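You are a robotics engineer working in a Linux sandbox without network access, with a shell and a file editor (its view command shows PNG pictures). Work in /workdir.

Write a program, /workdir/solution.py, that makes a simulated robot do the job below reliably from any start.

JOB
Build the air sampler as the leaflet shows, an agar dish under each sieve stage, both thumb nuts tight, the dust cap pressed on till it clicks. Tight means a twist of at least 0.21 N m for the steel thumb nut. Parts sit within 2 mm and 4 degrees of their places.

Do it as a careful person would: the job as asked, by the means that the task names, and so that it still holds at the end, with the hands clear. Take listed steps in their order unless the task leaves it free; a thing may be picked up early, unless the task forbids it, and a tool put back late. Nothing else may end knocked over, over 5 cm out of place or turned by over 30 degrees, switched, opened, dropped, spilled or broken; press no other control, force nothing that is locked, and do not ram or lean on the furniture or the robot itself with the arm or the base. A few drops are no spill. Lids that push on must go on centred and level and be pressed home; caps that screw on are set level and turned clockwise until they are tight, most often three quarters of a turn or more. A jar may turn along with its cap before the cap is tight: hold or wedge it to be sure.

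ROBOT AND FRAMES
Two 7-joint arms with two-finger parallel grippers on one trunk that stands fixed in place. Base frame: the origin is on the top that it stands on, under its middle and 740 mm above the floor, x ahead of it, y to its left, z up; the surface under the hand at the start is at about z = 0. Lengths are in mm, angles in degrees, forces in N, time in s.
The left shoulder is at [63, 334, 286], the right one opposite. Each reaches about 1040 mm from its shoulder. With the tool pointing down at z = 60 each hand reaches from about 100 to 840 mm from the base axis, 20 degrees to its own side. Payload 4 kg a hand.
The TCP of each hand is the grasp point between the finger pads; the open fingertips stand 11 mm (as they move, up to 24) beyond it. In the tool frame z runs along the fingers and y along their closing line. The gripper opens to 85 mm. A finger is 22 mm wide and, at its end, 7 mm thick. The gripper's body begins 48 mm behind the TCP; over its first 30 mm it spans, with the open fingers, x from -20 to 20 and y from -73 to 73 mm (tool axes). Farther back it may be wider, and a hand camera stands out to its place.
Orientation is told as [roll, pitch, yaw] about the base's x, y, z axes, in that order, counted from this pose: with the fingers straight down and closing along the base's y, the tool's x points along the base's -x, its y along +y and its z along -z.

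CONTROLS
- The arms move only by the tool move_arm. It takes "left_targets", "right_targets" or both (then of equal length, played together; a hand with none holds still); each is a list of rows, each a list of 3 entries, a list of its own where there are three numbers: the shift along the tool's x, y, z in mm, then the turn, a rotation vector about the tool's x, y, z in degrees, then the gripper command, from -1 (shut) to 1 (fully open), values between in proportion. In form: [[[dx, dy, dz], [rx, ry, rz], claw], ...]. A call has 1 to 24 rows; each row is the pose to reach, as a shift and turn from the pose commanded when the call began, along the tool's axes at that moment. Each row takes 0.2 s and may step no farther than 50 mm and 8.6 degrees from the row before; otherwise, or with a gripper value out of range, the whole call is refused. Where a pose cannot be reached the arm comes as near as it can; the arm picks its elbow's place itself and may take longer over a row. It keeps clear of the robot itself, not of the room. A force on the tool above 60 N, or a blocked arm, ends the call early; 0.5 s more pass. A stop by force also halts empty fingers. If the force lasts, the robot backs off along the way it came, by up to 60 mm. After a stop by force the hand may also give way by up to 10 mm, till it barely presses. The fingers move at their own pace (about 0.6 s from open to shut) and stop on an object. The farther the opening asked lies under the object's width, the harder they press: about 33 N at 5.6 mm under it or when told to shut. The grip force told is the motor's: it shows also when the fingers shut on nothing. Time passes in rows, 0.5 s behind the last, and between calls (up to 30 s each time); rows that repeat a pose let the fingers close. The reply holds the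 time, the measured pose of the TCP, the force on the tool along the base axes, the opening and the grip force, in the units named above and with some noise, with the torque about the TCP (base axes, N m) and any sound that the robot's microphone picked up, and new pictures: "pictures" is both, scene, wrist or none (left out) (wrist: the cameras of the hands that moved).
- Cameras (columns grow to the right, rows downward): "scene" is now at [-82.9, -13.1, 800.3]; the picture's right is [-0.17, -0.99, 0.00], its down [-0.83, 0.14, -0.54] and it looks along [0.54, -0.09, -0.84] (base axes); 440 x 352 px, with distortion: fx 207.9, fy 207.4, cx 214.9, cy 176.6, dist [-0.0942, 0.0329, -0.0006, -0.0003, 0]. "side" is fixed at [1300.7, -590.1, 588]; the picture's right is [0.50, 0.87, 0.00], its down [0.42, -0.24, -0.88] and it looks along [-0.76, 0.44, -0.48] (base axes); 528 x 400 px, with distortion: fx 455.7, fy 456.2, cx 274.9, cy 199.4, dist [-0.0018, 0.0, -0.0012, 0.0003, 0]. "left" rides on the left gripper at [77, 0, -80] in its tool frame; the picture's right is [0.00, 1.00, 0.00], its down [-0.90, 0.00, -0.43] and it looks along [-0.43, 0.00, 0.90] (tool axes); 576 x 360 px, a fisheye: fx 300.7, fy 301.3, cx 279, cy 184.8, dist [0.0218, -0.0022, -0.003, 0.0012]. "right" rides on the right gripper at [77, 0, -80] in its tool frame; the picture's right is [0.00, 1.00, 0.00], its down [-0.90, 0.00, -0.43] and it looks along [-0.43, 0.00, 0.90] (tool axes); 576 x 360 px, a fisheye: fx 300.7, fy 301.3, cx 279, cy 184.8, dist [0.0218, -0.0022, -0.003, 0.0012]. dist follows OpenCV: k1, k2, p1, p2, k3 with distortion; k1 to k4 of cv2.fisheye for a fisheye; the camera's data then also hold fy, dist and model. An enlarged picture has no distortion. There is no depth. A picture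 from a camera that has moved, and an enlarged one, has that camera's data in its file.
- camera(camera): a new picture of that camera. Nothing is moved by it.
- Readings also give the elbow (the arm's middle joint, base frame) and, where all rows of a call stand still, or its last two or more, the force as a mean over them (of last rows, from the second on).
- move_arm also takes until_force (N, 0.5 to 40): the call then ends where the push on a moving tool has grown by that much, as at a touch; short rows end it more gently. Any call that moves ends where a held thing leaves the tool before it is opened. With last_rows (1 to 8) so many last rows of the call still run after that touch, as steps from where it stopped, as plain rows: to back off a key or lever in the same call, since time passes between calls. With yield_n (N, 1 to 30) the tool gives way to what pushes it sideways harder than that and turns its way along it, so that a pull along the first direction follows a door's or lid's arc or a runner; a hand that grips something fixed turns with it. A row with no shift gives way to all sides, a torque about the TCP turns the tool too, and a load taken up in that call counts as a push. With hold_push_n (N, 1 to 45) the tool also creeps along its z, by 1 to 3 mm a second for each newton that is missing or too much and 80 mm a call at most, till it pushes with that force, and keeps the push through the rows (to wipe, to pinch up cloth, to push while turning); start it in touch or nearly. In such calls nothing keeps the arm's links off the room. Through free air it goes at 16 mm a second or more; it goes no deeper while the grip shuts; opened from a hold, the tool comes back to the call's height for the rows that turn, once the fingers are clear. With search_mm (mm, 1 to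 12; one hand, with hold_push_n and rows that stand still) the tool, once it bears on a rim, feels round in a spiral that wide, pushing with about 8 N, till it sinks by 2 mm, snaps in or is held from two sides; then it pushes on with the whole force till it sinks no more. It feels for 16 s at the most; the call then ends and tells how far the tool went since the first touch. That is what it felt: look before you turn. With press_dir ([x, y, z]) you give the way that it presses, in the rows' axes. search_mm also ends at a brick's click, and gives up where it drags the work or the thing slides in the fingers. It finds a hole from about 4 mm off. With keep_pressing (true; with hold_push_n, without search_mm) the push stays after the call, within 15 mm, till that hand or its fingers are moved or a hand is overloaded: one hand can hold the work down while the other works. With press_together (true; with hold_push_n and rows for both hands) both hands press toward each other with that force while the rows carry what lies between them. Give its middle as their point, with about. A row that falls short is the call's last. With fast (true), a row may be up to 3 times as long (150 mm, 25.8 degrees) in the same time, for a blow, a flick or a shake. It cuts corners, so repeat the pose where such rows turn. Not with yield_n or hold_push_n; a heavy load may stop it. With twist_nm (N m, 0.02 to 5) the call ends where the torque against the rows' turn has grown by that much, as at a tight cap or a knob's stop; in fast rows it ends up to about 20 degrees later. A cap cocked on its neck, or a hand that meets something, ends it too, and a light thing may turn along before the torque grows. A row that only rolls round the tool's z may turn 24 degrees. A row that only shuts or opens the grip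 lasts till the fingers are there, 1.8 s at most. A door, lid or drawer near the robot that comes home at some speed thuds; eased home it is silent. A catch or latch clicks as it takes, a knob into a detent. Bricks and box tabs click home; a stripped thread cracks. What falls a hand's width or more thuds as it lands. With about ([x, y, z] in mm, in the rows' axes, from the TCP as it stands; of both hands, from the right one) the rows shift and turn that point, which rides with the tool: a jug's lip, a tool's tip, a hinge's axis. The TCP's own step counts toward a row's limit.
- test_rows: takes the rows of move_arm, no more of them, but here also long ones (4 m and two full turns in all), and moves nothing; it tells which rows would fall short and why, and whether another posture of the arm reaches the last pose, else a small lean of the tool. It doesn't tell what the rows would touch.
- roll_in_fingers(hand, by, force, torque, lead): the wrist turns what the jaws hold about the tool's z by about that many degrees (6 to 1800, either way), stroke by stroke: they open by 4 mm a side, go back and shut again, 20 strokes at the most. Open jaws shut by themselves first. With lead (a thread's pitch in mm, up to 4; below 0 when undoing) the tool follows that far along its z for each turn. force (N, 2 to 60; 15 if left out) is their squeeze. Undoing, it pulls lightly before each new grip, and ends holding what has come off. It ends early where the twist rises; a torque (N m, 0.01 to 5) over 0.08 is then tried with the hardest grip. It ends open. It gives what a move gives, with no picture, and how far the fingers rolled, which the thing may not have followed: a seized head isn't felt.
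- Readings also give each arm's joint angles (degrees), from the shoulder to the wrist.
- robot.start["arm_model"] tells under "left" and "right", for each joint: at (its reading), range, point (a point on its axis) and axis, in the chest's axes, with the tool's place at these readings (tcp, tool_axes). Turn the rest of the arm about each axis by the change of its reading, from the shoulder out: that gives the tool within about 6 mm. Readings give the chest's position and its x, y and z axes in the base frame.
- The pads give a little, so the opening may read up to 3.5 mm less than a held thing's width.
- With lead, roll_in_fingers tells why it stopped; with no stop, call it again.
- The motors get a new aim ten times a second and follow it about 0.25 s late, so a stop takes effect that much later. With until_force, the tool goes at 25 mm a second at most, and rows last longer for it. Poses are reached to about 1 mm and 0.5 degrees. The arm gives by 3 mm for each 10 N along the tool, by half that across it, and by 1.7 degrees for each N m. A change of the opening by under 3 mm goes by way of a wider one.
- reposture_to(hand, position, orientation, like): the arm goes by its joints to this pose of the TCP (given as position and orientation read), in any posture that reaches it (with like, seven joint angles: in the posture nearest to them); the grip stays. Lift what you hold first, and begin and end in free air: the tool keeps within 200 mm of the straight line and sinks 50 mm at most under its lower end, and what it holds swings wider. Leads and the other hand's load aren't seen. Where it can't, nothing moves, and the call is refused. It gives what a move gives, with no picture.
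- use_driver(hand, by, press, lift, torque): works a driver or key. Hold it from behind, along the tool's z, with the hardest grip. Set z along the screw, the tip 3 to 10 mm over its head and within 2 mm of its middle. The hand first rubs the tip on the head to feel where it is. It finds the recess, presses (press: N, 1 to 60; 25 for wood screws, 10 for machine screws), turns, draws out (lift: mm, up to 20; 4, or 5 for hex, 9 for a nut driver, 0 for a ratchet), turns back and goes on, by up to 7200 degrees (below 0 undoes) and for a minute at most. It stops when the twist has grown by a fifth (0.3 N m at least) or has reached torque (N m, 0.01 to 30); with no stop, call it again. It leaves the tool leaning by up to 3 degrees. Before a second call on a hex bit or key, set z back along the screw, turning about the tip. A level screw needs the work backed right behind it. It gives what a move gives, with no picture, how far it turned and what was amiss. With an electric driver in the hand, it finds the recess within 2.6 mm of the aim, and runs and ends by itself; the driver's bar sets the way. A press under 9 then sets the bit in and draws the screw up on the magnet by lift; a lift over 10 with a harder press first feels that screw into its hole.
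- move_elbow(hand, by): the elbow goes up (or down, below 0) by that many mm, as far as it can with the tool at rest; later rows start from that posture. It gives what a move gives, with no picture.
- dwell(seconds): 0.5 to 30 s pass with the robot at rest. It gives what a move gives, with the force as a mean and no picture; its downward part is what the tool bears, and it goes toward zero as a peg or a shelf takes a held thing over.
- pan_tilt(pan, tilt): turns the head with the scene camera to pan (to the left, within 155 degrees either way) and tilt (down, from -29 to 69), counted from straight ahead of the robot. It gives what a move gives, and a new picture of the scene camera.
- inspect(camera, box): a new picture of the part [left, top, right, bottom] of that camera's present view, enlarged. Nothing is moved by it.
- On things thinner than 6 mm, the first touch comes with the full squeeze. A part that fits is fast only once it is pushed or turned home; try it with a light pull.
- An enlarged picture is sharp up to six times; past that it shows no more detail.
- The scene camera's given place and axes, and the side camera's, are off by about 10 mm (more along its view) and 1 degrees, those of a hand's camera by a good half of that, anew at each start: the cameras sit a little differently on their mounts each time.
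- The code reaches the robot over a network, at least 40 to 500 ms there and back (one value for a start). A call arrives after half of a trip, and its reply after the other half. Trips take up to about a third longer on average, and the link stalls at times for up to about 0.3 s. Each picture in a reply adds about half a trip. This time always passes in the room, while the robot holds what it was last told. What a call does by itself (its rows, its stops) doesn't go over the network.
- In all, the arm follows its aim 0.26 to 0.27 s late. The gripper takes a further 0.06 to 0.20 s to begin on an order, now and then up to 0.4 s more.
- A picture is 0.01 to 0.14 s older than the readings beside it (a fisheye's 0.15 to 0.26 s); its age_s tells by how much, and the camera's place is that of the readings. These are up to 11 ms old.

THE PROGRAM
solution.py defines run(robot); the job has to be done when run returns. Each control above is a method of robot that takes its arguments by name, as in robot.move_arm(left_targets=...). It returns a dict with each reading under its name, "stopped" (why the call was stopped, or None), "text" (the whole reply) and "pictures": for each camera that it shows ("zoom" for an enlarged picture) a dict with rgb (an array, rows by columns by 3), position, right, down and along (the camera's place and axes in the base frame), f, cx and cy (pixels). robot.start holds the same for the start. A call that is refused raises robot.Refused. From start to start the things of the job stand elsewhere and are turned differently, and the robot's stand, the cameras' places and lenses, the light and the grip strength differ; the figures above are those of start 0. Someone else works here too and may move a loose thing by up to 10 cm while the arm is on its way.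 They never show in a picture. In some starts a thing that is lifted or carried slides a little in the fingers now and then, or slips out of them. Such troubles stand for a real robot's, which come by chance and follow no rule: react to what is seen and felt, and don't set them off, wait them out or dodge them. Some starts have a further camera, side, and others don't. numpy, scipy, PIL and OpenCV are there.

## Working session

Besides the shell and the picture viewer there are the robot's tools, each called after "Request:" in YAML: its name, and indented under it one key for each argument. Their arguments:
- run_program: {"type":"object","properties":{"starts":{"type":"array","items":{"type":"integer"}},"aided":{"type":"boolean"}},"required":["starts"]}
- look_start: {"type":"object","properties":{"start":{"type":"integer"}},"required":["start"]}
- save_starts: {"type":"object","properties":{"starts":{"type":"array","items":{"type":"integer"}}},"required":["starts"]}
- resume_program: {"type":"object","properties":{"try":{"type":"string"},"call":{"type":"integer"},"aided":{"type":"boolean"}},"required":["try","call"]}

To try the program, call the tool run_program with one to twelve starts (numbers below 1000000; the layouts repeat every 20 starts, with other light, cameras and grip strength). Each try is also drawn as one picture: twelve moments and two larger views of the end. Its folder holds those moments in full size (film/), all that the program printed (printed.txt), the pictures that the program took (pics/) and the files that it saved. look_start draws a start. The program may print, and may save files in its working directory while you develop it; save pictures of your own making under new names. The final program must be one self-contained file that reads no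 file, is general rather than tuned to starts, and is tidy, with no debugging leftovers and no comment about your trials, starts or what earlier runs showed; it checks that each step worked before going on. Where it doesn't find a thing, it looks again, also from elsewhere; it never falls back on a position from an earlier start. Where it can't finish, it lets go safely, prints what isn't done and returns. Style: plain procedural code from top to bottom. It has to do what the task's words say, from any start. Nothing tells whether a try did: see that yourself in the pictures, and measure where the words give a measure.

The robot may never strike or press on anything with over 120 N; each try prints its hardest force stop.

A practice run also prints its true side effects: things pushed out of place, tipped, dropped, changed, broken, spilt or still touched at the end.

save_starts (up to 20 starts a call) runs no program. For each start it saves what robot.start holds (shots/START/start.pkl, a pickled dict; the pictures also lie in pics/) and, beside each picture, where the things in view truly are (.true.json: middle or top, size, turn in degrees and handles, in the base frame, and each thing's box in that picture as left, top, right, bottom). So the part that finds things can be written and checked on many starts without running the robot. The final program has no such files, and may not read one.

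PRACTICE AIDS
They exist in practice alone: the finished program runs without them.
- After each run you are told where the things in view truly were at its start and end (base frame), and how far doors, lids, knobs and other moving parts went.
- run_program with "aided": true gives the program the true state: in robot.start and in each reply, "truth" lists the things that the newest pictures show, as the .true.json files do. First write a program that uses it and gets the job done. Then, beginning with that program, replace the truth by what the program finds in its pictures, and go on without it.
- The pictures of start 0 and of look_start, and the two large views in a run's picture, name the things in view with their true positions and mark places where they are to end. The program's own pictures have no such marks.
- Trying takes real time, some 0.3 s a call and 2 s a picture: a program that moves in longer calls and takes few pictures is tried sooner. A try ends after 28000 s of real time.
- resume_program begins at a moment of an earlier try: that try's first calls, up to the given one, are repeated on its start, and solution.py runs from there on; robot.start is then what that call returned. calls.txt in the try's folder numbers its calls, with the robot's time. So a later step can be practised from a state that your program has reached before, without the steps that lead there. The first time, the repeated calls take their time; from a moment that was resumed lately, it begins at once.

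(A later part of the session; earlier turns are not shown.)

View /workdir/runs/049_start373/film.png

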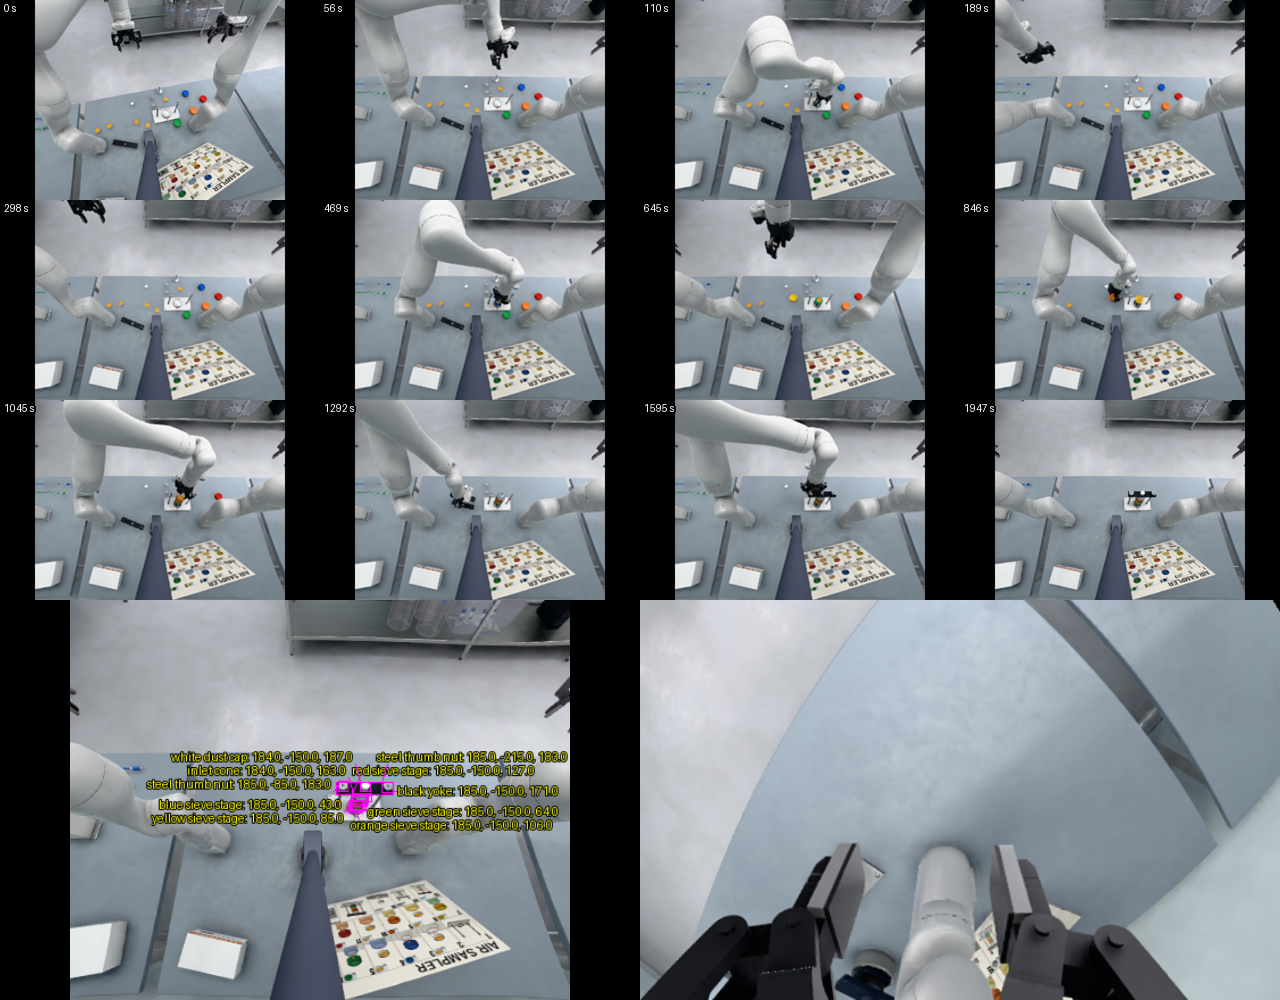

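Request:
run_program:
  starts: [383,384,387,388,390,391,395,399,393,397,394,398]

```text
start 383: the program ran to its end; ended at 1818 s after 795 calls; force stops 0; side effects: none; picture: runs/050_start383/film.png
truly, at the start (base frame, mm): agar dish middle [824.0, -187.0, 7.0], turned 24.0 degrees; blue sieve stage middle [201.0, -340.0, 13.0], turned 53.0 degrees; agar dish middle [677.0, -180.0, 7.0], turned 120.0 degrees; green sieve stage middle [162.0, -215.0, 13.0], turned 43.0 degrees; agar dish middle [744.0, -277.0, 7.0], turned -95.0 degrees; yellow sieve stage middle [307.0, -148.0, 13.0], turned -114.0 degrees; agar dish middle [493.0, -372.0, 7.0], turned 116.0 degrees; orange sieve stage middle [581.0, -336.0, 13.0], turned 141.0 degrees; agar dish middle [899.0, -216.0, 7.0], turned -63.0 degrees; red sieve stage middle [260.0, -19.0, 13.0], turned -56.0 degrees; inlet cone middle [418.0, -29.0, 28.0], turned -98.0 degrees; black yoke middle [885.0, -323.0, 5.0], turned -177.0 degrees; steel thumb nut middle [690.0, -323.0, 8.0], turned -36.0 degrees; steel thumb nut middle [438.0, -117.0, 8.0], turned 171.0 degrees; white dust cap middle [660.0, -55.0, 8.0], turned 77.0 degrees; sampler leaflet middle [471.0, 168.0, 133.0], turned 11.0 degrees
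truly, at the end (base frame, mm): agar dish middle [451.0, -185.0, 79.0], turned 53.0 degrees; blue sieve stage middle [450.0, -184.0, 43.0], turned 116.0 degrees; agar dish middle [449.0, -184.0, 58.0], turned 150.0 degrees; green sieve stage middle [450.0, -184.0, 64.0], turned 53.0 degrees; agar dish middle [450.0, -184.0, 100.0], turned -54.0 degrees; yellow sieve stage middle [450.0, -185.0, 85.0], turned 164.0 degrees; agar dish middle [450.0, -185.0, 37.0], turned 165.0 degrees; orange sieve stage middle [451.0, -185.0, 106.0], turned -178.0 degrees; agar dish middle [451.0, -184.0, 121.0], turned -33.0 degrees; red sieve stage middle [450.0, -185.0, 127.0], turned 64.0 degrees; inlet cone middle [450.0, -185.0, 163.0], turned -97.0 degrees; black yoke middle [451.0, -185.0, 171.0], turned 180.0 degrees; steel thumb nut middle [385.0, -185.0, 183.0], turned 62.0 degrees; steel thumb nut middle [515.0, -185.0, 183.0], turned 166.0 degrees; white dust cap middle [450.0, -185.0, 187.0], turned 98.0 degrees; sampler leaflet middle [471.0, 168.0, 133.0], turned 11.0 degrees
the yellow is not where it was
nut 1 is tight: it bears 0.36 N m
nut 2 is tight: it bears 0.33 N m
nut 1 is tight: it bears 0.35 N m
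the cap has clicked

start 384: the program ran to its end; ended at 1382 s after 630 calls; force stops 0; side effects: none; picture: runs/050_start384/film.png
truly, at the start (base frame, mm): agar dish middle [419.0, -261.0, 7.0], turned -68.0 degrees; blue sieve stage middle [258.0, -186.0, 13.0], turned -102.0 degrees; agar dish middle [738.0, -103.0, 7.0], turned 138.0 degrees; green sieve stage middle [130.0, -177.0, 13.0], turned -76.0 degrees; agar dish middle [869.0, -300.0, 7.0], turned -40.0 degrees; yellow sieve stage middle [365.0, -168.0, 13.0], turned 162.0 degrees; agar dish middle [428.0, -360.0, 7.0], turned -71.0 degrees; orange sieve stage middle [338.0, -310.0, 13.0], turned 148.0 degrees; agar dish middle [836.0, -146.0, 7.0], turned 148.0 degrees; red sieve stage middle [175.0, -89.0, 13.0], turned -103.0 degrees; inlet cone middle [905.0, -142.0, 28.0], turned -87.0 degrees; black yoke middle [711.0, -266.0, 5.0], turned -97.0 degrees; steel thumb nut middle [595.0, -350.0, 8.0], turned 9.0 degrees; steel thumb nut middle [792.0, -33.0, 8.0], turned 151.0 degrees; white dust cap middle [694.0, 88.0, 8.0], turned -172.0 degrees; sampler leaflet middle [403.0, 157.0, 133.0], turned 12.0 degrees
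truly, at the end (base frame, mm): agar dish middle [550.0, -185.0, 37.0], turned -28.0 degrees; blue sieve stage middle [550.0, -185.0, 43.0], turned 161.0 degrees; agar dish middle [550.0, -185.0, 58.0], turned 158.0 degrees; green sieve stage middle [551.0, -186.0, 64.0], turned -79.0 degrees; agar dish middle [550.0, -185.0, 121.0], turned -3.0 degrees; yellow sieve stage middle [550.0, -185.0, 85.0], turned 172.0 degrees; agar dish middle [551.0, -186.0, 79.0], turned -31.0 degrees; orange sieve stage middle [550.0, -185.0, 106.0], turned -173.0 degrees; agar dish middle [551.0, -185.0, 100.0], turned 175.0 degrees; red sieve stage middle [550.0, -185.0, 127.0], turned -123.0 degrees; inlet cone middle [550.0, -185.0, 163.0], turned -61.0 degrees; black yoke middle [550.0, -186.0, 171.0], turned -180.0 degrees; steel thumb nut middle [615.0, -185.0, 183.0], turned 101.0 degrees; steel thumb nut middle [485.0, -185.0, 183.0], turned -133.0 degrees; white dust cap middle [550.0, -185.0, 187.0], turned -155.0 degrees; sampler leaflet middle [403.0, 157.0, 133.0], turned 12.0 degrees
the green is not where it was
nut 1 is tight: it bears 0.43 N m
nut 2 is tight: it bears 0.35 N m
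nut 1 is tight: it bears 0.34 N m
the cap has clicked

start 387: the program ran to its end; ended at 1827 s after 842 calls; force stops 0; side effects: none; picture: runs/050_start387/film.png
truly, at the start (base frame, mm): agar dish middle [383.0, -64.0, 7.0], turned 138.0 degrees; blue sieve stage middle [247.0, -342.0, 13.0], turned -104.0 degrees; agar dish middle [316.0, -39.0, 7.0], turned -110.0 degrees; green sieve stage middle [355.0, -294.0, 13.0], turned -34.0 degrees; agar dish middle [267.0, 249.0, 7.0], turned 67.0 degrees; yellow sieve stage middle [258.0, -114.0, 13.0], turned 105.0 degrees; agar dish middle [260.0, 142.0, 7.0], turned 151.0 degrees; orange sieve stage middle [84.0, -136.0, 13.0], turned -3.0 degrees; agar dish middle [144.0, 518.0, 7.0], turned -166.0 degrees; red sieve stage middle [158.0, -232.0, 13.0], turned -5.0 degrees; inlet cone middle [365.0, 414.0, 28.0], turned -163.0 degrees; black yoke middle [59.0, 151.0, 5.0], turned -142.0 degrees; steel thumb nut middle [280.0, 438.0, 8.0], turned 153.0 degrees; steel thumb nut middle [172.0, 266.0, 8.0], turned 128.0 degrees; white dust cap middle [367.0, 149.0, 8.0], turned -128.0 degrees
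truly, at the end (base frame, mm): agar dish middle [185.0, 50.0, 100.0], turned 149.0 degrees; blue sieve stage middle [185.0, 50.0, 43.0], turned -44.0 degrees; agar dish middle [185.0, 50.0, 58.0], turned -80.0 degrees; green sieve stage middle [185.0, 50.0, 64.0], turned 6.0 degrees; agar dish middle [185.0, 50.0, 79.0], turned 47.0 degrees; yellow sieve stage middle [185.0, 50.0, 85.0], turned 106.0 degrees; agar dish middle [185.0, 49.0, 37.0], turned -180.0 degrees; orange sieve stage middle [186.0, 50.0, 106.0], turned 17.0 degrees; agar dish middle [186.0, 51.0, 121.0], turned -41.0 degrees; red sieve stage middle [186.0, 50.0, 127.0], turned -53.0 degrees; inlet cone middle [186.0, 51.0, 163.0], turned 127.0 degrees; black yoke middle [185.0, 51.0, 171.0], turned -90.0 degrees; steel thumb nut middle [185.0, -15.0, 183.0], turned -129.0 degrees; steel thumb nut middle [185.0, 115.0, 183.0], turned -92.0 degrees; white dust cap middle [186.0, 51.0, 187.0], turned -137.0 degrees
the red has slipped out of the fingers
nut 1 is tight: it bears 0.34 N m
nut 2 is tight: it bears 0.35 N m
nut 1 is tight: it bears 0.36 N m
the cap has clicked

start 388: the program ran to its end; ended at 1608 s after 798 calls; force stops 0; side effects: none; picture: runs/050_start388/film.png
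truly, at the start (base frame, mm): agar dish middle [625.0, -85.0, 7.0], turned -72.0 degrees; blue sieve stage middle [231.0, -371.0, 13.0], turned -178.0 degrees; agar dish middle [422.0, -378.0, 7.0], turned 177.0 degrees; green sieve stage middle [299.0, -170.0, 13.0], turned 180.0 degrees; agar dish middle [598.0, -230.0, 7.0], turned -149.0 degrees; yellow sieve stage middle [229.0, -256.0, 13.0], turned 147.0 degrees; agar dish middle [437.0, -288.0, 7.0], turned -169.0 degrees; orange sieve stage middle [352.0, -365.0, 13.0], turned -172.0 degrees; agar dish middle [788.0, -341.0, 7.0], turned -23.0 degrees; red sieve stage middle [203.0, -106.0, 13.0], turned 53.0 degrees; inlet cone middle [571.0, -315.0, 28.0], turned 12.0 degrees; black yoke middle [434.0, -39.0, 5.0], turned -147.0 degrees; steel thumb nut middle [776.0, -277.0, 8.0], turned 74.0 degrees; steel thumb nut middle [889.0, -110.0, 8.0], turned -27.0 degrees; white dust cap middle [687.0, -4.0, 8.0], turned 85.0 degrees; sampler leaflet middle [444.0, 200.0, 133.0], turned -8.0 degrees
truly, at the end (base frame, mm): agar dish middle [451.0, -185.0, 100.0], turned -53.0 degrees; blue sieve stage middle [450.0, -185.0, 43.0], turned -124.0 degrees; agar dish middle [450.0, -184.0, 79.0], turned -132.0 degrees; green sieve stage middle [450.0, -185.0, 64.0], turned 40.0 degrees; agar dish middle [450.0, -185.0, 58.0], turned -138.0 degrees; yellow sieve stage middle [450.0, -185.0, 85.0], turned -179.0 degrees; agar dish middle [450.0, -186.0, 37.0], turned 162.0 degrees; orange sieve stage middle [451.0, -185.0, 106.0], turned -123.0 degrees; agar dish middle [451.0, -185.0, 121.0], turned 69.0 degrees; red sieve stage middle [451.0, -185.0, 127.0], turned 32.0 degrees; inlet cone middle [451.0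, -184.0, 163.0], turned 52.0 degrees; black yoke middle [451.0, -185.0, 171.0], turned -180.0 degrees; steel thumb nut middle [515.0, -185.0, 183.0], turned 168.0 degrees; steel thumb nut middle [385.0, -185.0, 183.0], turned 62.0 degrees; white dust cap middle [451.0, -184.0, 187.0], turned 96.0 degrees; sampler leaflet middle [444.0, 200.0, 133.0], turned -8.0 degrees
nut 1 is tight: it bears 0.31 N m
nut 2 is tight: it bears 0.32 N m
nut 1 is tight: it bears 0.36 N m
the cap has clicked

start 390: the program ran to its end; ended at 1467 s after 774 calls; force stops 0; side effects: none; picture: runs/050_start390/film.png
truly, at the start (base frame, mm): agar dish middle [851.0, -303.0, 7.0], turned 121.0 degrees; blue sieve stage middle [244.0, -364.0, 13.0], turned -166.0 degrees; agar dish middle [470.0, -81.0, 7.0], turned 160.0 degrees; green sieve stage middle [435.0, 20.0, 13.0], turned 122.0 degrees; agar dish middle [594.0, -275.0, 7.0], turned -8.0 degrees; yellow sieve stage middle [125.0, -210.0, 13.0], turned 92.0 degrees; agar dish middle [841.0, -85.0, 7.0], turned -34.0 degrees; orange sieve stage middle [287.0, -259.0, 13.0], turned -104.0 degrees; agar dish middle [705.0, -288.0, 7.0], turned 113.0 degrees; red sieve stage middle [466.0, -335.0, 13.0], turned 83.0 degrees; inlet cone middle [335.0, -365.0, 28.0], turned 97.0 degrees; black yoke middle [700.0, -55.0, 5.0], turned -61.0 degrees; steel thumb nut middle [679.0, -371.0, 8.0], turned -41.0 degrees; steel thumb nut middle [537.0, 42.0, 8.0], turned 30.0 degrees; white dust cap middle [572.0, -144.0, 8.0], turned -124.0 degrees; sampler leaflet middle [465.0, 202.0, 133.0], turned 3.0 degrees
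truly, at the end (base frame, mm): agar dish middle [451.0, -185.0, 121.0], turned 162.0 degrees; blue sieve stage middle [450.0, -185.0, 43.0], turned 28.0 degrees; agar dish middle [450.0, -185.0, 37.0], turned 140.0 degrees; green sieve stage middle [450.0, -185.0, 64.0], turned 112.0 degrees; agar dish middle [449.0, -185.0, 58.0], turned 22.0 degrees; yellow sieve stage middle [450.0, -185.0, 85.0], turned 74.0 degrees; agar dish middle [450.0, -185.0, 100.0], turned -15.0 degrees; orange sieve stage middle [450.0, -185.0, 106.0], turned 37.0 degrees; agar dish middle [450.0, -185.0, 79.0], turned 153.0 degrees; red sieve stage middle [451.0, -185.0, 127.0], turned 123.0 degrees; inlet cone middle [451.0, -185.0, 163.0], turned 147.0 degrees; black yoke middle [451.0, -186.0, 171.0], turned 0.0 degrees; steel thumb nut middle [385.0, -185.0, 183.0], turned 59.0 degrees; steel thumb nut middle [515.0, -185.0, 183.0], turned 167.0 degrees; white dust cap middle [451.0, -185.0, 187.0], turned -85.0 degrees; sampler leaflet middle [465.0, 202.0, 133.0], turned 3.0 degrees
nut 1 is tight: it bears 0.33 N m
nut 2 is tight: it bears 0.32 N m
nut 1 is tight: it bears 0.34 N m
the cap has clicked

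start 391: the program ran to its end; ended at 1258 s after 575 calls; force stops 0; side effects: none; picture: runs/050_start391/film.png
truly, at the start (base frame, mm): agar dish middle [771.0, -352.0, 7.0], turned -47.0 degrees; blue sieve stage middle [401.0, -325.0, 13.0], turned 132.0 degrees; agar dish middle [507.0, -306.0, 7.0], turned -20.0 degrees; green sieve stage middle [229.0, -256.0, 13.0], turned -7.0 degrees; agar dish middle [670.0, -183.0, 7.0], turned 24.0 degrees; yellow sieve stage middle [314.0, -156.0, 13.0], turned -5.0 degrees; agar dish middle [585.0, -86.0, 7.0], turned 153.0 degrees; orange sieve stage middle [496.0, -73.0, 13.0], turned -83.0 degrees; agar dish middle [986.0, -218.0, 7.0], turned 131.0 degrees; red sieve stage middle [318.0, -336.0, 13.0], turned 97.0 degrees; inlet cone middle [709.0, -270.0, 28.0], turned 138.0 degrees; black yoke middle [831.0, -94.0, 5.0], turned 95.0 degrees; steel thumb nut middle [568.0, -16.0, 8.0], turned -9.0 degrees; steel thumb nut middle [639.0, -371.0, 8.0], turned -156.0 degrees; white dust cap middle [650.0, -124.0, 8.0], turned 31.0 degrees; sampler leaflet middle [422.0, 161.0, 133.0], turned -3.0 degrees
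truly, at the end (base frame, mm): agar dish middle [500.0, -186.0, 100.0], turned 3.0 degrees; blue sieve stage middle [500.0, -186.0, 43.0], turned 171.0 degrees; agar dish middle [500.0, -185.0, 37.0], turned 20.0 degrees; green sieve stage middle [500.0, -186.0, 64.0], turned 15.0 degrees; agar dish middle [500.0, -185.0, 79.0], turned 104.0 degrees; yellow sieve stage middle [500.0, -186.0, 85.0], turned 5.0 degrees; agar dish middle [500.0, -186.0, 58.0], turned 133.0 degrees; orange sieve stage middle [500.0, -185.0, 106.0], turned -112.0 degrees; agar dish middle [500.0, -185.0, 121.0], turned -80.0 degrees; red sieve stage middle [500.0, -185.0, 127.0], turned 137.0 degrees; inlet cone middle [500.0, -185.0, 163.0], turned 169.0 degrees; black yoke middle [500.0, -185.0, 171.0], turned 0.0 degrees; steel thumb nut middle [565.0, -185.0, 183.0], turned 47.0 degrees; steel thumb nut middle [435.0, -185.0, 183.0], turned -54.0 degrees; white dust cap middle [500.0, -185.0, 187.0], turned 50.0 degrees; sampler leaflet middle [422.0, 161.0, 133.0], turned -3.0 degrees
nut 1 is tight: it bears 0.34 N m
nut 2 is tight: it bears 0.35 N m
nut 1 is tight: it bears 0.40 N m
the cap has clicked

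start 395: the program ran to its end; ended at 1785 s after 880 calls; force stops 0; side effects: none; picture: runs/050_start395/film.png
truly, at the start (base frame, mm): agar dish middle [290.0, -350.0, 7.0], turned -149.0 degrees; blue sieve stage middle [151.0, -170.0, 13.0], turned -164.0 degrees; agar dish middle [324.0, -187.0, 7.0], turned 41.0 degrees; green sieve stage middle [396.0, 4.0, 13.0], turned 62.0 degrees; agar dish middle [587.0, -361.0, 7.0], turned -125.0 degrees; yellow sieve stage middle [33.0, -165.0, 13.0], turned -19.0 degrees; agar dish middle [365.0, -89.0, 7.0], turned 156.0 degrees; orange sieve stage middle [123.0, -64.0, 13.0], turned 123.0 degrees; agar dish middle [630.0, -211.0, 7.0], turned 39.0 degrees; red sieve stage middle [194.0, -346.0, 13.0], turned -54.0 degrees; inlet cone middle [532.0, -64.0, 28.0], turned 123.0 degrees; black yoke middle [667.0, -106.0, 5.0], turned 154.0 degrees; steel thumb nut middle [764.0, -363.0, 8.0], turned 22.0 degrees; steel thumb nut middle [867.0, -336.0, 8.0], turned -119.0 degrees; white dust cap middle [404.0, -322.0, 8.0], turned -18.0 degrees; sampler leaflet middle [473.0, 202.0, 133.0], turned 14.0 degrees
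truly, at the end (base frame, mm): agar dish middle [451.0, -184.0, 121.0], turned 133.0 degrees; blue sieve stage middle [450.0, -185.0, 43.0], turned -179.0 degrees; agar dish middle [450.0, -185.0, 37.0], turned -68.0 degrees; green sieve stage middle [450.0, -185.0, 64.0], turned 42.0 degrees; agar dish middle [450.0, -185.0, 100.0], turned -84.0 degrees; yellow sieve stage middle [450.0, -185.0, 85.0], turned -27.0 degrees; agar dish middle [450.0, -186.0, 58.0], turned 117.0 degrees; orange sieve stage middle [450.0, -185.0, 106.0], turned 64.0 degrees; agar dish middle [450.0, -185.0, 79.0], turned 69.0 degrees; red sieve stage middle [450.0, -185.0, 127.0], turned -2.0 degrees; inlet cone middle [451.0, -185.0, 163.0], turned 134.0 degrees; black yoke middle [450.0, -185.0, 171.0], turned -180.0 degrees; steel thumb nut middle [515.0, -185.0, 183.0], turned 112.0 degrees; steel thumb nut middle [385.0, -185.0, 183.0], turned -19.0 degrees; white dust cap middle [451.0, -185.0, 187.0], turned 22.0 degrees; sampler leaflet middle [473.0, 202.0, 133.0], turned 14.0 degrees
the blue needs another grasp
nut 1 is tight: it bears 0.32 N m
nut 2 is tight: it bears 0.32 N m
nut 1 is tight: it bears 0.33 N m
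the cap has clicked

start 399: the program ran to its end; ended at 1209 s after 527 calls; force stops 0; side effects: none; picture: runs/050_start399/film.png
truly, at the start (base frame, mm): agar dish middle [734.0, -51.0, 7.0], turned -42.0 degrees; blue sieve stage middle [183.0, -209.0, 13.0], turned 81.0 degrees; agar dish middle [739.0, -358.0, 7.0], turned 148.0 degrees; green sieve stage middle [95.0, -233.0, 13.0], turned 111.0 degrees; agar dish middle [548.0, -300.0, 7.0], turned 129.0 degrees; yellow sieve stage middle [247.0, 22.0, 13.0], turned 18.0 degrees; agar dish middle [758.0, -279.0, 7.0], turned 159.0 degrees; orange sieve stage middle [216.0, -379.0, 13.0], turned 80.0 degrees; agar dish middle [416.0, -357.0, 7.0], turned 107.0 degrees; red sieve stage middle [285.0, -139.0, 13.0], turned -149.0 degrees; inlet cone middle [532.0, -53.0, 28.0], turned -38.0 degrees; black yoke middle [646.0, -180.0, 5.0], turned 25.0 degrees; steel thumb nut middle [656.0, -283.0, 8.0], turned 68.0 degrees; steel thumb nut middle [812.0, -64.0, 8.0], turned -129.0 degrees; white dust cap middle [859.0, -268.0, 8.0], turned 59.0 degrees; sampler leaflet middle [524.0, 185.0, 133.0], turned -8.0 degrees
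truly, at the end (base frame, mm): agar dish middle [450.0, -185.0, 79.0], turned -22.0 degrees; blue sieve stage middle [450.0, -185.0, 43.0], turned 82.0 degrees; agar dish middle [450.0, -185.0, 121.0], turned -172.0 degrees; green sieve stage middle [450.0, -186.0, 64.0], turned 82.0 degrees; agar dish middle [450.0, -185.0, 37.0], turned 168.0 degrees; yellow sieve stage middle [450.0, -185.0, 85.0], turned -2.0 degrees; agar dish middle [450.0, -185.0, 100.0], turned 179.0 degrees; orange sieve stage middle [450.0, -185.0, 106.0], turned 141.0 degrees; agar dish middle [450.0, -186.0, 58.0], turned 146.0 degrees; red sieve stage middle [450.0, -185.0, 127.0], turned -149.0 degrees; inlet cone middle [450.0, -185.0, 163.0], turned -29.0 degrees; black yoke middle [450.0, -185.0, 171.0], turned 0.0 degrees; steel thumb nut middle [515.0, -185.0, 183.0], turned 166.0 degrees; steel thumb nut middle [385.0, -185.0, 183.0], turned -48.0 degrees; white dust cap middle [450.0, -185.0, 187.0], turned 99.0 degrees; sampler leaflet middle [524.0, 185.0, 133.0], turned -8.0 degrees
nut 1 is tight: it bears 0.35 N m
nut 2 is tight: it bears 0.46 N m
nut 1 is tight: it bears 0.34 N m
the cap has clicked

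start 393: the program ran to its end; ended at 2402 s after 1055 calls; force stops 0; side effects: none; picture: runs/050_start393/film.png
truly, at the start (base frame, mm): agar dish middle [133.0, -5.0, 7.0], turned -136.0 degrees; blue sieve stage middle [319.0, -345.0, 13.0], turned -151.0 degrees; agar dish middle [305.0, -180.0, 7.0], turned -125.0 degrees; green sieve stage middle [101.0, -209.0, 13.0], turned -143.0 degrees; agar dish middle [183.0, 260.0, 7.0], turned 158.0 degrees; yellow sieve stage middle [143.0, -567.0, 13.0], turned -42.0 degrees; agar dish middle [168.0, 343.0, 7.0], turned 118.0 degrees; orange sieve stage middle [165.0, -353.0, 13.0], turned 145.0 degrees; agar dish middle [173.0, 68.0, 7.0], turned 153.0 degrees; red sieve stage middle [243.0, -467.0, 13.0], turned 147.0 degrees; inlet cone middle [390.0, -148.0, 28.0], turned -104.0 degrees; black yoke middle [40.0, 162.0, 5.0], turned 69.0 degrees; steel thumb nut middle [339.0, -75.0, 8.0], turned -154.0 degrees; steel thumb nut middle [274.0, -73.0, 8.0], turned -43.0 degrees; white dust cap middle [320.0, 80.0, 8.0], turned -62.0 degrees
truly, at the end (base frame, mm): agar dish middle [184.0, -150.0, 58.0], turned -167.0 degrees; blue sieve stage middle [185.0, -150.0, 43.0], turned -165.0 degrees; agar dish middle [185.0, -150.0, 37.0], turned -155.0 degrees; green sieve stage middle [185.0, -151.0, 64.0], turned 131.0 degrees; agar dish middle [185.0, -149.0, 100.0], turned -137.0 degrees; yellow sieve stage middle [185.0, -150.0, 85.0], turned -50.0 degrees; agar dish middle [185.0, -150.0, 121.0], turned -42.0 degrees; orange sieve stage middle [185.0, -150.0, 106.0], turned 84.0 degrees; agar dish middle [185.0, -151.0, 79.0], turned 172.0 degrees; red sieve stage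 middle [185.0, -150.0, 127.0], turned 132.0 degrees; inlet cone middle [185.0, -151.0, 163.0], turned -94.0 degrees; black yoke middle [185.0, -150.0, 171.0], turned -90.0 degrees; steel thumb nut middle [185.0, -85.0, 183.0], turned -111.0 degrees; steel thumb nut middle [185.0, -215.0, 183.0], turned -42.0 degrees; white dust cap middle [185.0, -151.0, 187.0], turned -74.0 degrees
the yellow is not where it was
the left hand fell short of its goal
nut 1 is tight: it bears 0.28 N m
nut 2 is tight: it bears 0.27 N m
nut 1 is tight: it bears 0.29 N m
the cap has clicked

start 397: the program ran to its end; ended at 1740 s after 875 calls; force stops 0; side effects: none; picture: runs/050_start397/film.png
truly, at the start (base frame, mm): agar dish middle [963.0, -322.0, 7.0], turned -38.0 degrees; blue sieve stage middle [204.0, -294.0, 13.0], turned 142.0 degrees; agar dish middle [846.0, -128.0, 7.0], turned 89.0 degrees; green sieve stage middle [433.0, -77.0, 13.0], turned 55.0 degrees; agar dish middle [786.0, -246.0, 7.0], turned 131.0 degrees; yellow sieve stage middle [463.0, -296.0, 13.0], turned -29.0 degrees; agar dish middle [758.0, -316.0, 7.0], turned 55.0 degrees; orange sieve stage middle [402.0, -171.0, 13.0], turned 40.0 degrees; agar dish middle [651.0, -313.0, 7.0], turned -132.0 degrees; red sieve stage middle [268.0, -176.0, 13.0], turned -171.0 degrees; inlet cone middle [561.0, -338.0, 28.0], turned -7.0 degrees; black yoke middle [698.0, -35.0, 5.0], turned -92.0 degrees; steel thumb nut middle [661.0, -153.0, 8.0], turned -105.0 degrees; steel thumb nut middle [756.0, -125.0, 8.0], turned -179.0 degrees; white dust cap middle [639.0, -380.0, 8.0], turned -44.0 degrees; sampler leaflet middle [422.0, 109.0, 133.0], turned 8.0 degrees
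truly, at the end (base frame, mm): agar dish middle [551.0, -185.0, 121.0], turned 96.0 degrees; blue sieve stage middle [550.0, -185.0, 43.0], turned 145.0 degrees; agar dish middle [549.0, -185.0, 100.0], turned 106.0 degrees; green sieve stage middle [550.0, -185.0, 64.0], turned 35.0 degrees; agar dish middle [551.0, -185.0, 58.0], turned 145.0 degrees; yellow sieve stage middle [550.0, -185.0, 85.0], turned 71.0 degrees; agar dish middle [550.0, -185.0, 79.0], turned 95.0 degrees; orange sieve stage middle [550.0, -186.0, 106.0], turned -89.0 degrees; agar dish middle [550.0, -185.0, 37.0], turned -132.0 degrees; red sieve stage middle [550.0, -186.0, 127.0], turned -171.0 degrees; inlet cone middle [550.0, -185.0, 163.0], turned 33.0 degrees; black yoke middle [549.0, -185.0, 171.0], turned -180.0 degrees; steel thumb nut middle [615.0, -185.0, 183.0], turned -10.0 degrees; steel thumb nut middle [485.0, -185.0, 183.0], turned -105.0 degrees; white dust cap middle [550.0, -185.0, 187.0], turned 2.0 degrees; sampler leaflet middle [422.0, 109.0, 133.0], turned 8.0 degrees
nut 1 is tight: it bears 0.29 N m
nut 2 is tight: it bears 0.32 N m
nut 1 is tight: it bears 0.32 N m
the cap has clicked

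start 394: the program ran to its end; ended at 1601 s after 719 calls; force stops 0; side effects: none; picture: runs/050_start394/film.png
truly, at the start (base frame, mm): agar dish middle [733.0, -284.0, 7.0], turned 95.0 degrees; blue sieve stage middle [359.0, -262.0, 13.0], turned -168.0 degrees; agar dish middle [893.0, -158.0, 7.0], turned -89.0 degrees; green sieve stage middle [286.0, -351.0, 13.0], turned 21.0 degrees; agar dish middle [824.0, -82.0, 7.0], turned -1.0 degrees; yellow sieve stage middle [169.0, -260.0, 13.0], turned -90.0 degrees; agar dish middle [579.0, -281.0, 7.0], turned 128.0 degrees; orange sieve stage middle [480.0, -353.0, 13.0], turned 111.0 degrees; agar dish middle [542.0, -104.0, 7.0], turned 36.0 degrees; red sieve stage middle [208.0, -119.0, 13.0], turned -164.0 degrees; inlet cone middle [756.0, -169.0, 28.0], turned 29.0 degrees; black yoke middle [764.0, 36.0, 5.0], turned -69.0 degrees; steel thumb nut middle [899.0, -273.0, 8.0], turned 134.0 degrees; steel thumb nut middle [631.0, -351.0, 8.0], turned 149.0 degrees; white dust cap middle [656.0, -263.0, 8.0], turned 70.0 degrees; sampler leaflet middle [420.0, 84.0, 133.0], turned -6.0 degrees
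truly, at the end (base frame, mm): agar dish middle [550.0, -185.0, 58.0], turned 136.0 degrees; blue sieve stage middle [550.0, -185.0, 43.0], turned -138.0 degrees; agar dish middle [550.0, -185.0, 121.0], turned -78.0 degrees; green sieve stage middle [550.0, -185.0, 64.0], turned -163.0 degrees; agar dish middle [550.0, -186.0, 79.0], turned 16.0 degrees; yellow sieve stage middle [550.0, -186.0, 85.0], turned -109.0 degrees; agar dish middle [551.0, -186.0, 100.0], turned 122.0 degrees; orange sieve stage middle [550.0, -186.0, 106.0], turned 151.0 degrees; agar dish middle [550.0, -185.0, 37.0], turned -15.0 degrees; red sieve stage middle [550.0, -185.0, 127.0], turned -178.0 degrees; inlet cone middle [549.0, -185.0, 163.0], turned 55.0 degrees; black yoke middle [550.0, -185.0, 171.0], turned 180.0 degrees; steel thumb nut middle [485.0, -185.0, 183.0], turned -26.0 degrees; steel thumb nut middle [615.0, -185.0, 183.0], turned -119.0 degrees; white dust cap middle [549.0, -185.0, 187.0], turned 129.0 degrees; sampler leaflet middle [420.0, 84.0, 133.0], turned -6.0 degrees
the fingers closed to 0 mm on the dish
the yellow needs another grasp
the yellow has slipped out of the fingers
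the dish is not where it was
the dish has slipped out of the fingers
the nut has slipped out of the fingers
the nut has slipped out of the fingers
the nut has slipped out of the fingers
the nut needs another grasp
nut 1 is tight: it bears 0.49 N m
nut 2 is tight: it bears 0.35 N m
nut 1 is tight: it bears 0.45 N m
the cap has clicked

start 398: the program ran to its end; ended at 1806 s after 689 calls; force stops 0; side effects: none; picture: runs/050_start398/film.png
truly, at the start (base frame, mm): agar dish middle [392.0, -40.0, 7.0], turned 143.0 degrees; blue sieve stage middle [362.0, -338.0, 13.0], turned -25.0 degrees; agar dish middle [358.0, 360.0, 7.0], turned -73.0 degrees; green sieve stage middle [78.0, -151.0, 13.0], turned 51.0 degrees; agar dish middle [308.0, 211.0, 7.0], turned 169.0 degrees; yellow sieve stage middle [233.0, -279.0, 13.0], turned -112.0 degrees; agar dish middle [323.0, 72.0, 7.0], turned -31.0 degrees; orange sieve stage middle [242.0, 87.0, 13.0], turned 158.0 degrees; agar dish middle [170.0, 390.0, 7.0], turned 112.0 degrees; red sieve stage middle [353.0, -234.0, 13.0], turned 20.0 degrees; inlet cone middle [271.0, -93.0, 28.0], turned 58.0 degrees; black yoke middle [126.0, 135.0, 5.0], turned 114.0 degrees; steel thumb nut middle [119.0, -4.0, 8.0], turned 1.0 degrees; steel thumb nut middle [5.0, 192.0, 8.0], turned 50.0 degrees; white dust cap middle [365.0, 160.0, 8.0], turned -115.0 degrees
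truly, at the end (base frame, mm): agar dish middle [185.0, -50.0, 37.0], turned 143.0 degrees; blue sieve stage middle [185.0, -50.0, 43.0], turned 5.0 degrees; agar dish middle [186.0, -51.0, 100.0], turned -133.0 degrees; green sieve stage middle [185.0, -50.0, 64.0], turned 151.0 degrees; agar dish middle [185.0, -51.0, 79.0], turned 150.0 degrees; yellow sieve stage middle [185.0, -50.0, 85.0], turned -92.0 degrees; agar dish middle [186.0, -50.0, 58.0], turned 5.0 degrees; orange sieve stage middle [186.0, -50.0, 106.0], turned 58.0 degrees; agar dish middle [185.0, -51.0, 121.0], turned -166.0 degrees; red sieve stage middle [186.0, -50.0, 127.0], turned 30.0 degrees; inlet cone middle [186.0, -50.0, 163.0], turned 78.0 degrees; black yoke middle [186.0, -51.0, 171.0], turned -90.0 degrees; steel thumb nut middle [185.0, 15.0, 183.0], turned -166.0 degrees; steel thumb nut middle [185.0, -115.0, 183.0], turned 19.0 degrees; white dust cap middle [186.0, -50.0, 187.0], turned -134.0 degrees
the dish is not where it was
the dish needs another grasp
nut 1 is tight: it bears 0.34 N m
nut 2 is tight: it bears 0.39 N m
nut 1 is tight: it bears 0.37 N m
the cap has clicked
```

```bash
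cd /workdir && md5sum solution.py runs/049_start*/solution.py runs/050_start*/solution.py | awk '{print $1}' | sort | uniq -c; echo "--- leftovers:"; grep -nE "open\(|pickle|truth|imwrite|\.save\(|/workdir" solution.py | grep -v outer_side_open; for p in "slipped" "closed to 0" "fell short" "Not done" "has clicked"; do echo "$p: $(cat runs/049_*/printed.txt runs/050_*/printed.txt | grep -c "$p") times in $(grep -l "$p" runs/049_*/printed.txt runs/050_*/printed.txt | wc -l) tries"; done; grep -ho "bears [0-9.]*" runs/049_*/printed.txt runs/050_*/printed.txt | sort | sed -n '1p;$p'
```

```text
     25 3dad06d4f5a67b9db53cb6327da0bae6
--- leftovers:
slipped: 15 times in 5 tries
closed to 0: 4 times in 4 tries
fell short: 4 times in 4 tries
Not done: 0 times in 0 tries
has clicked: 24 times in 24 tries
bears 0.26
bears 0.50
```

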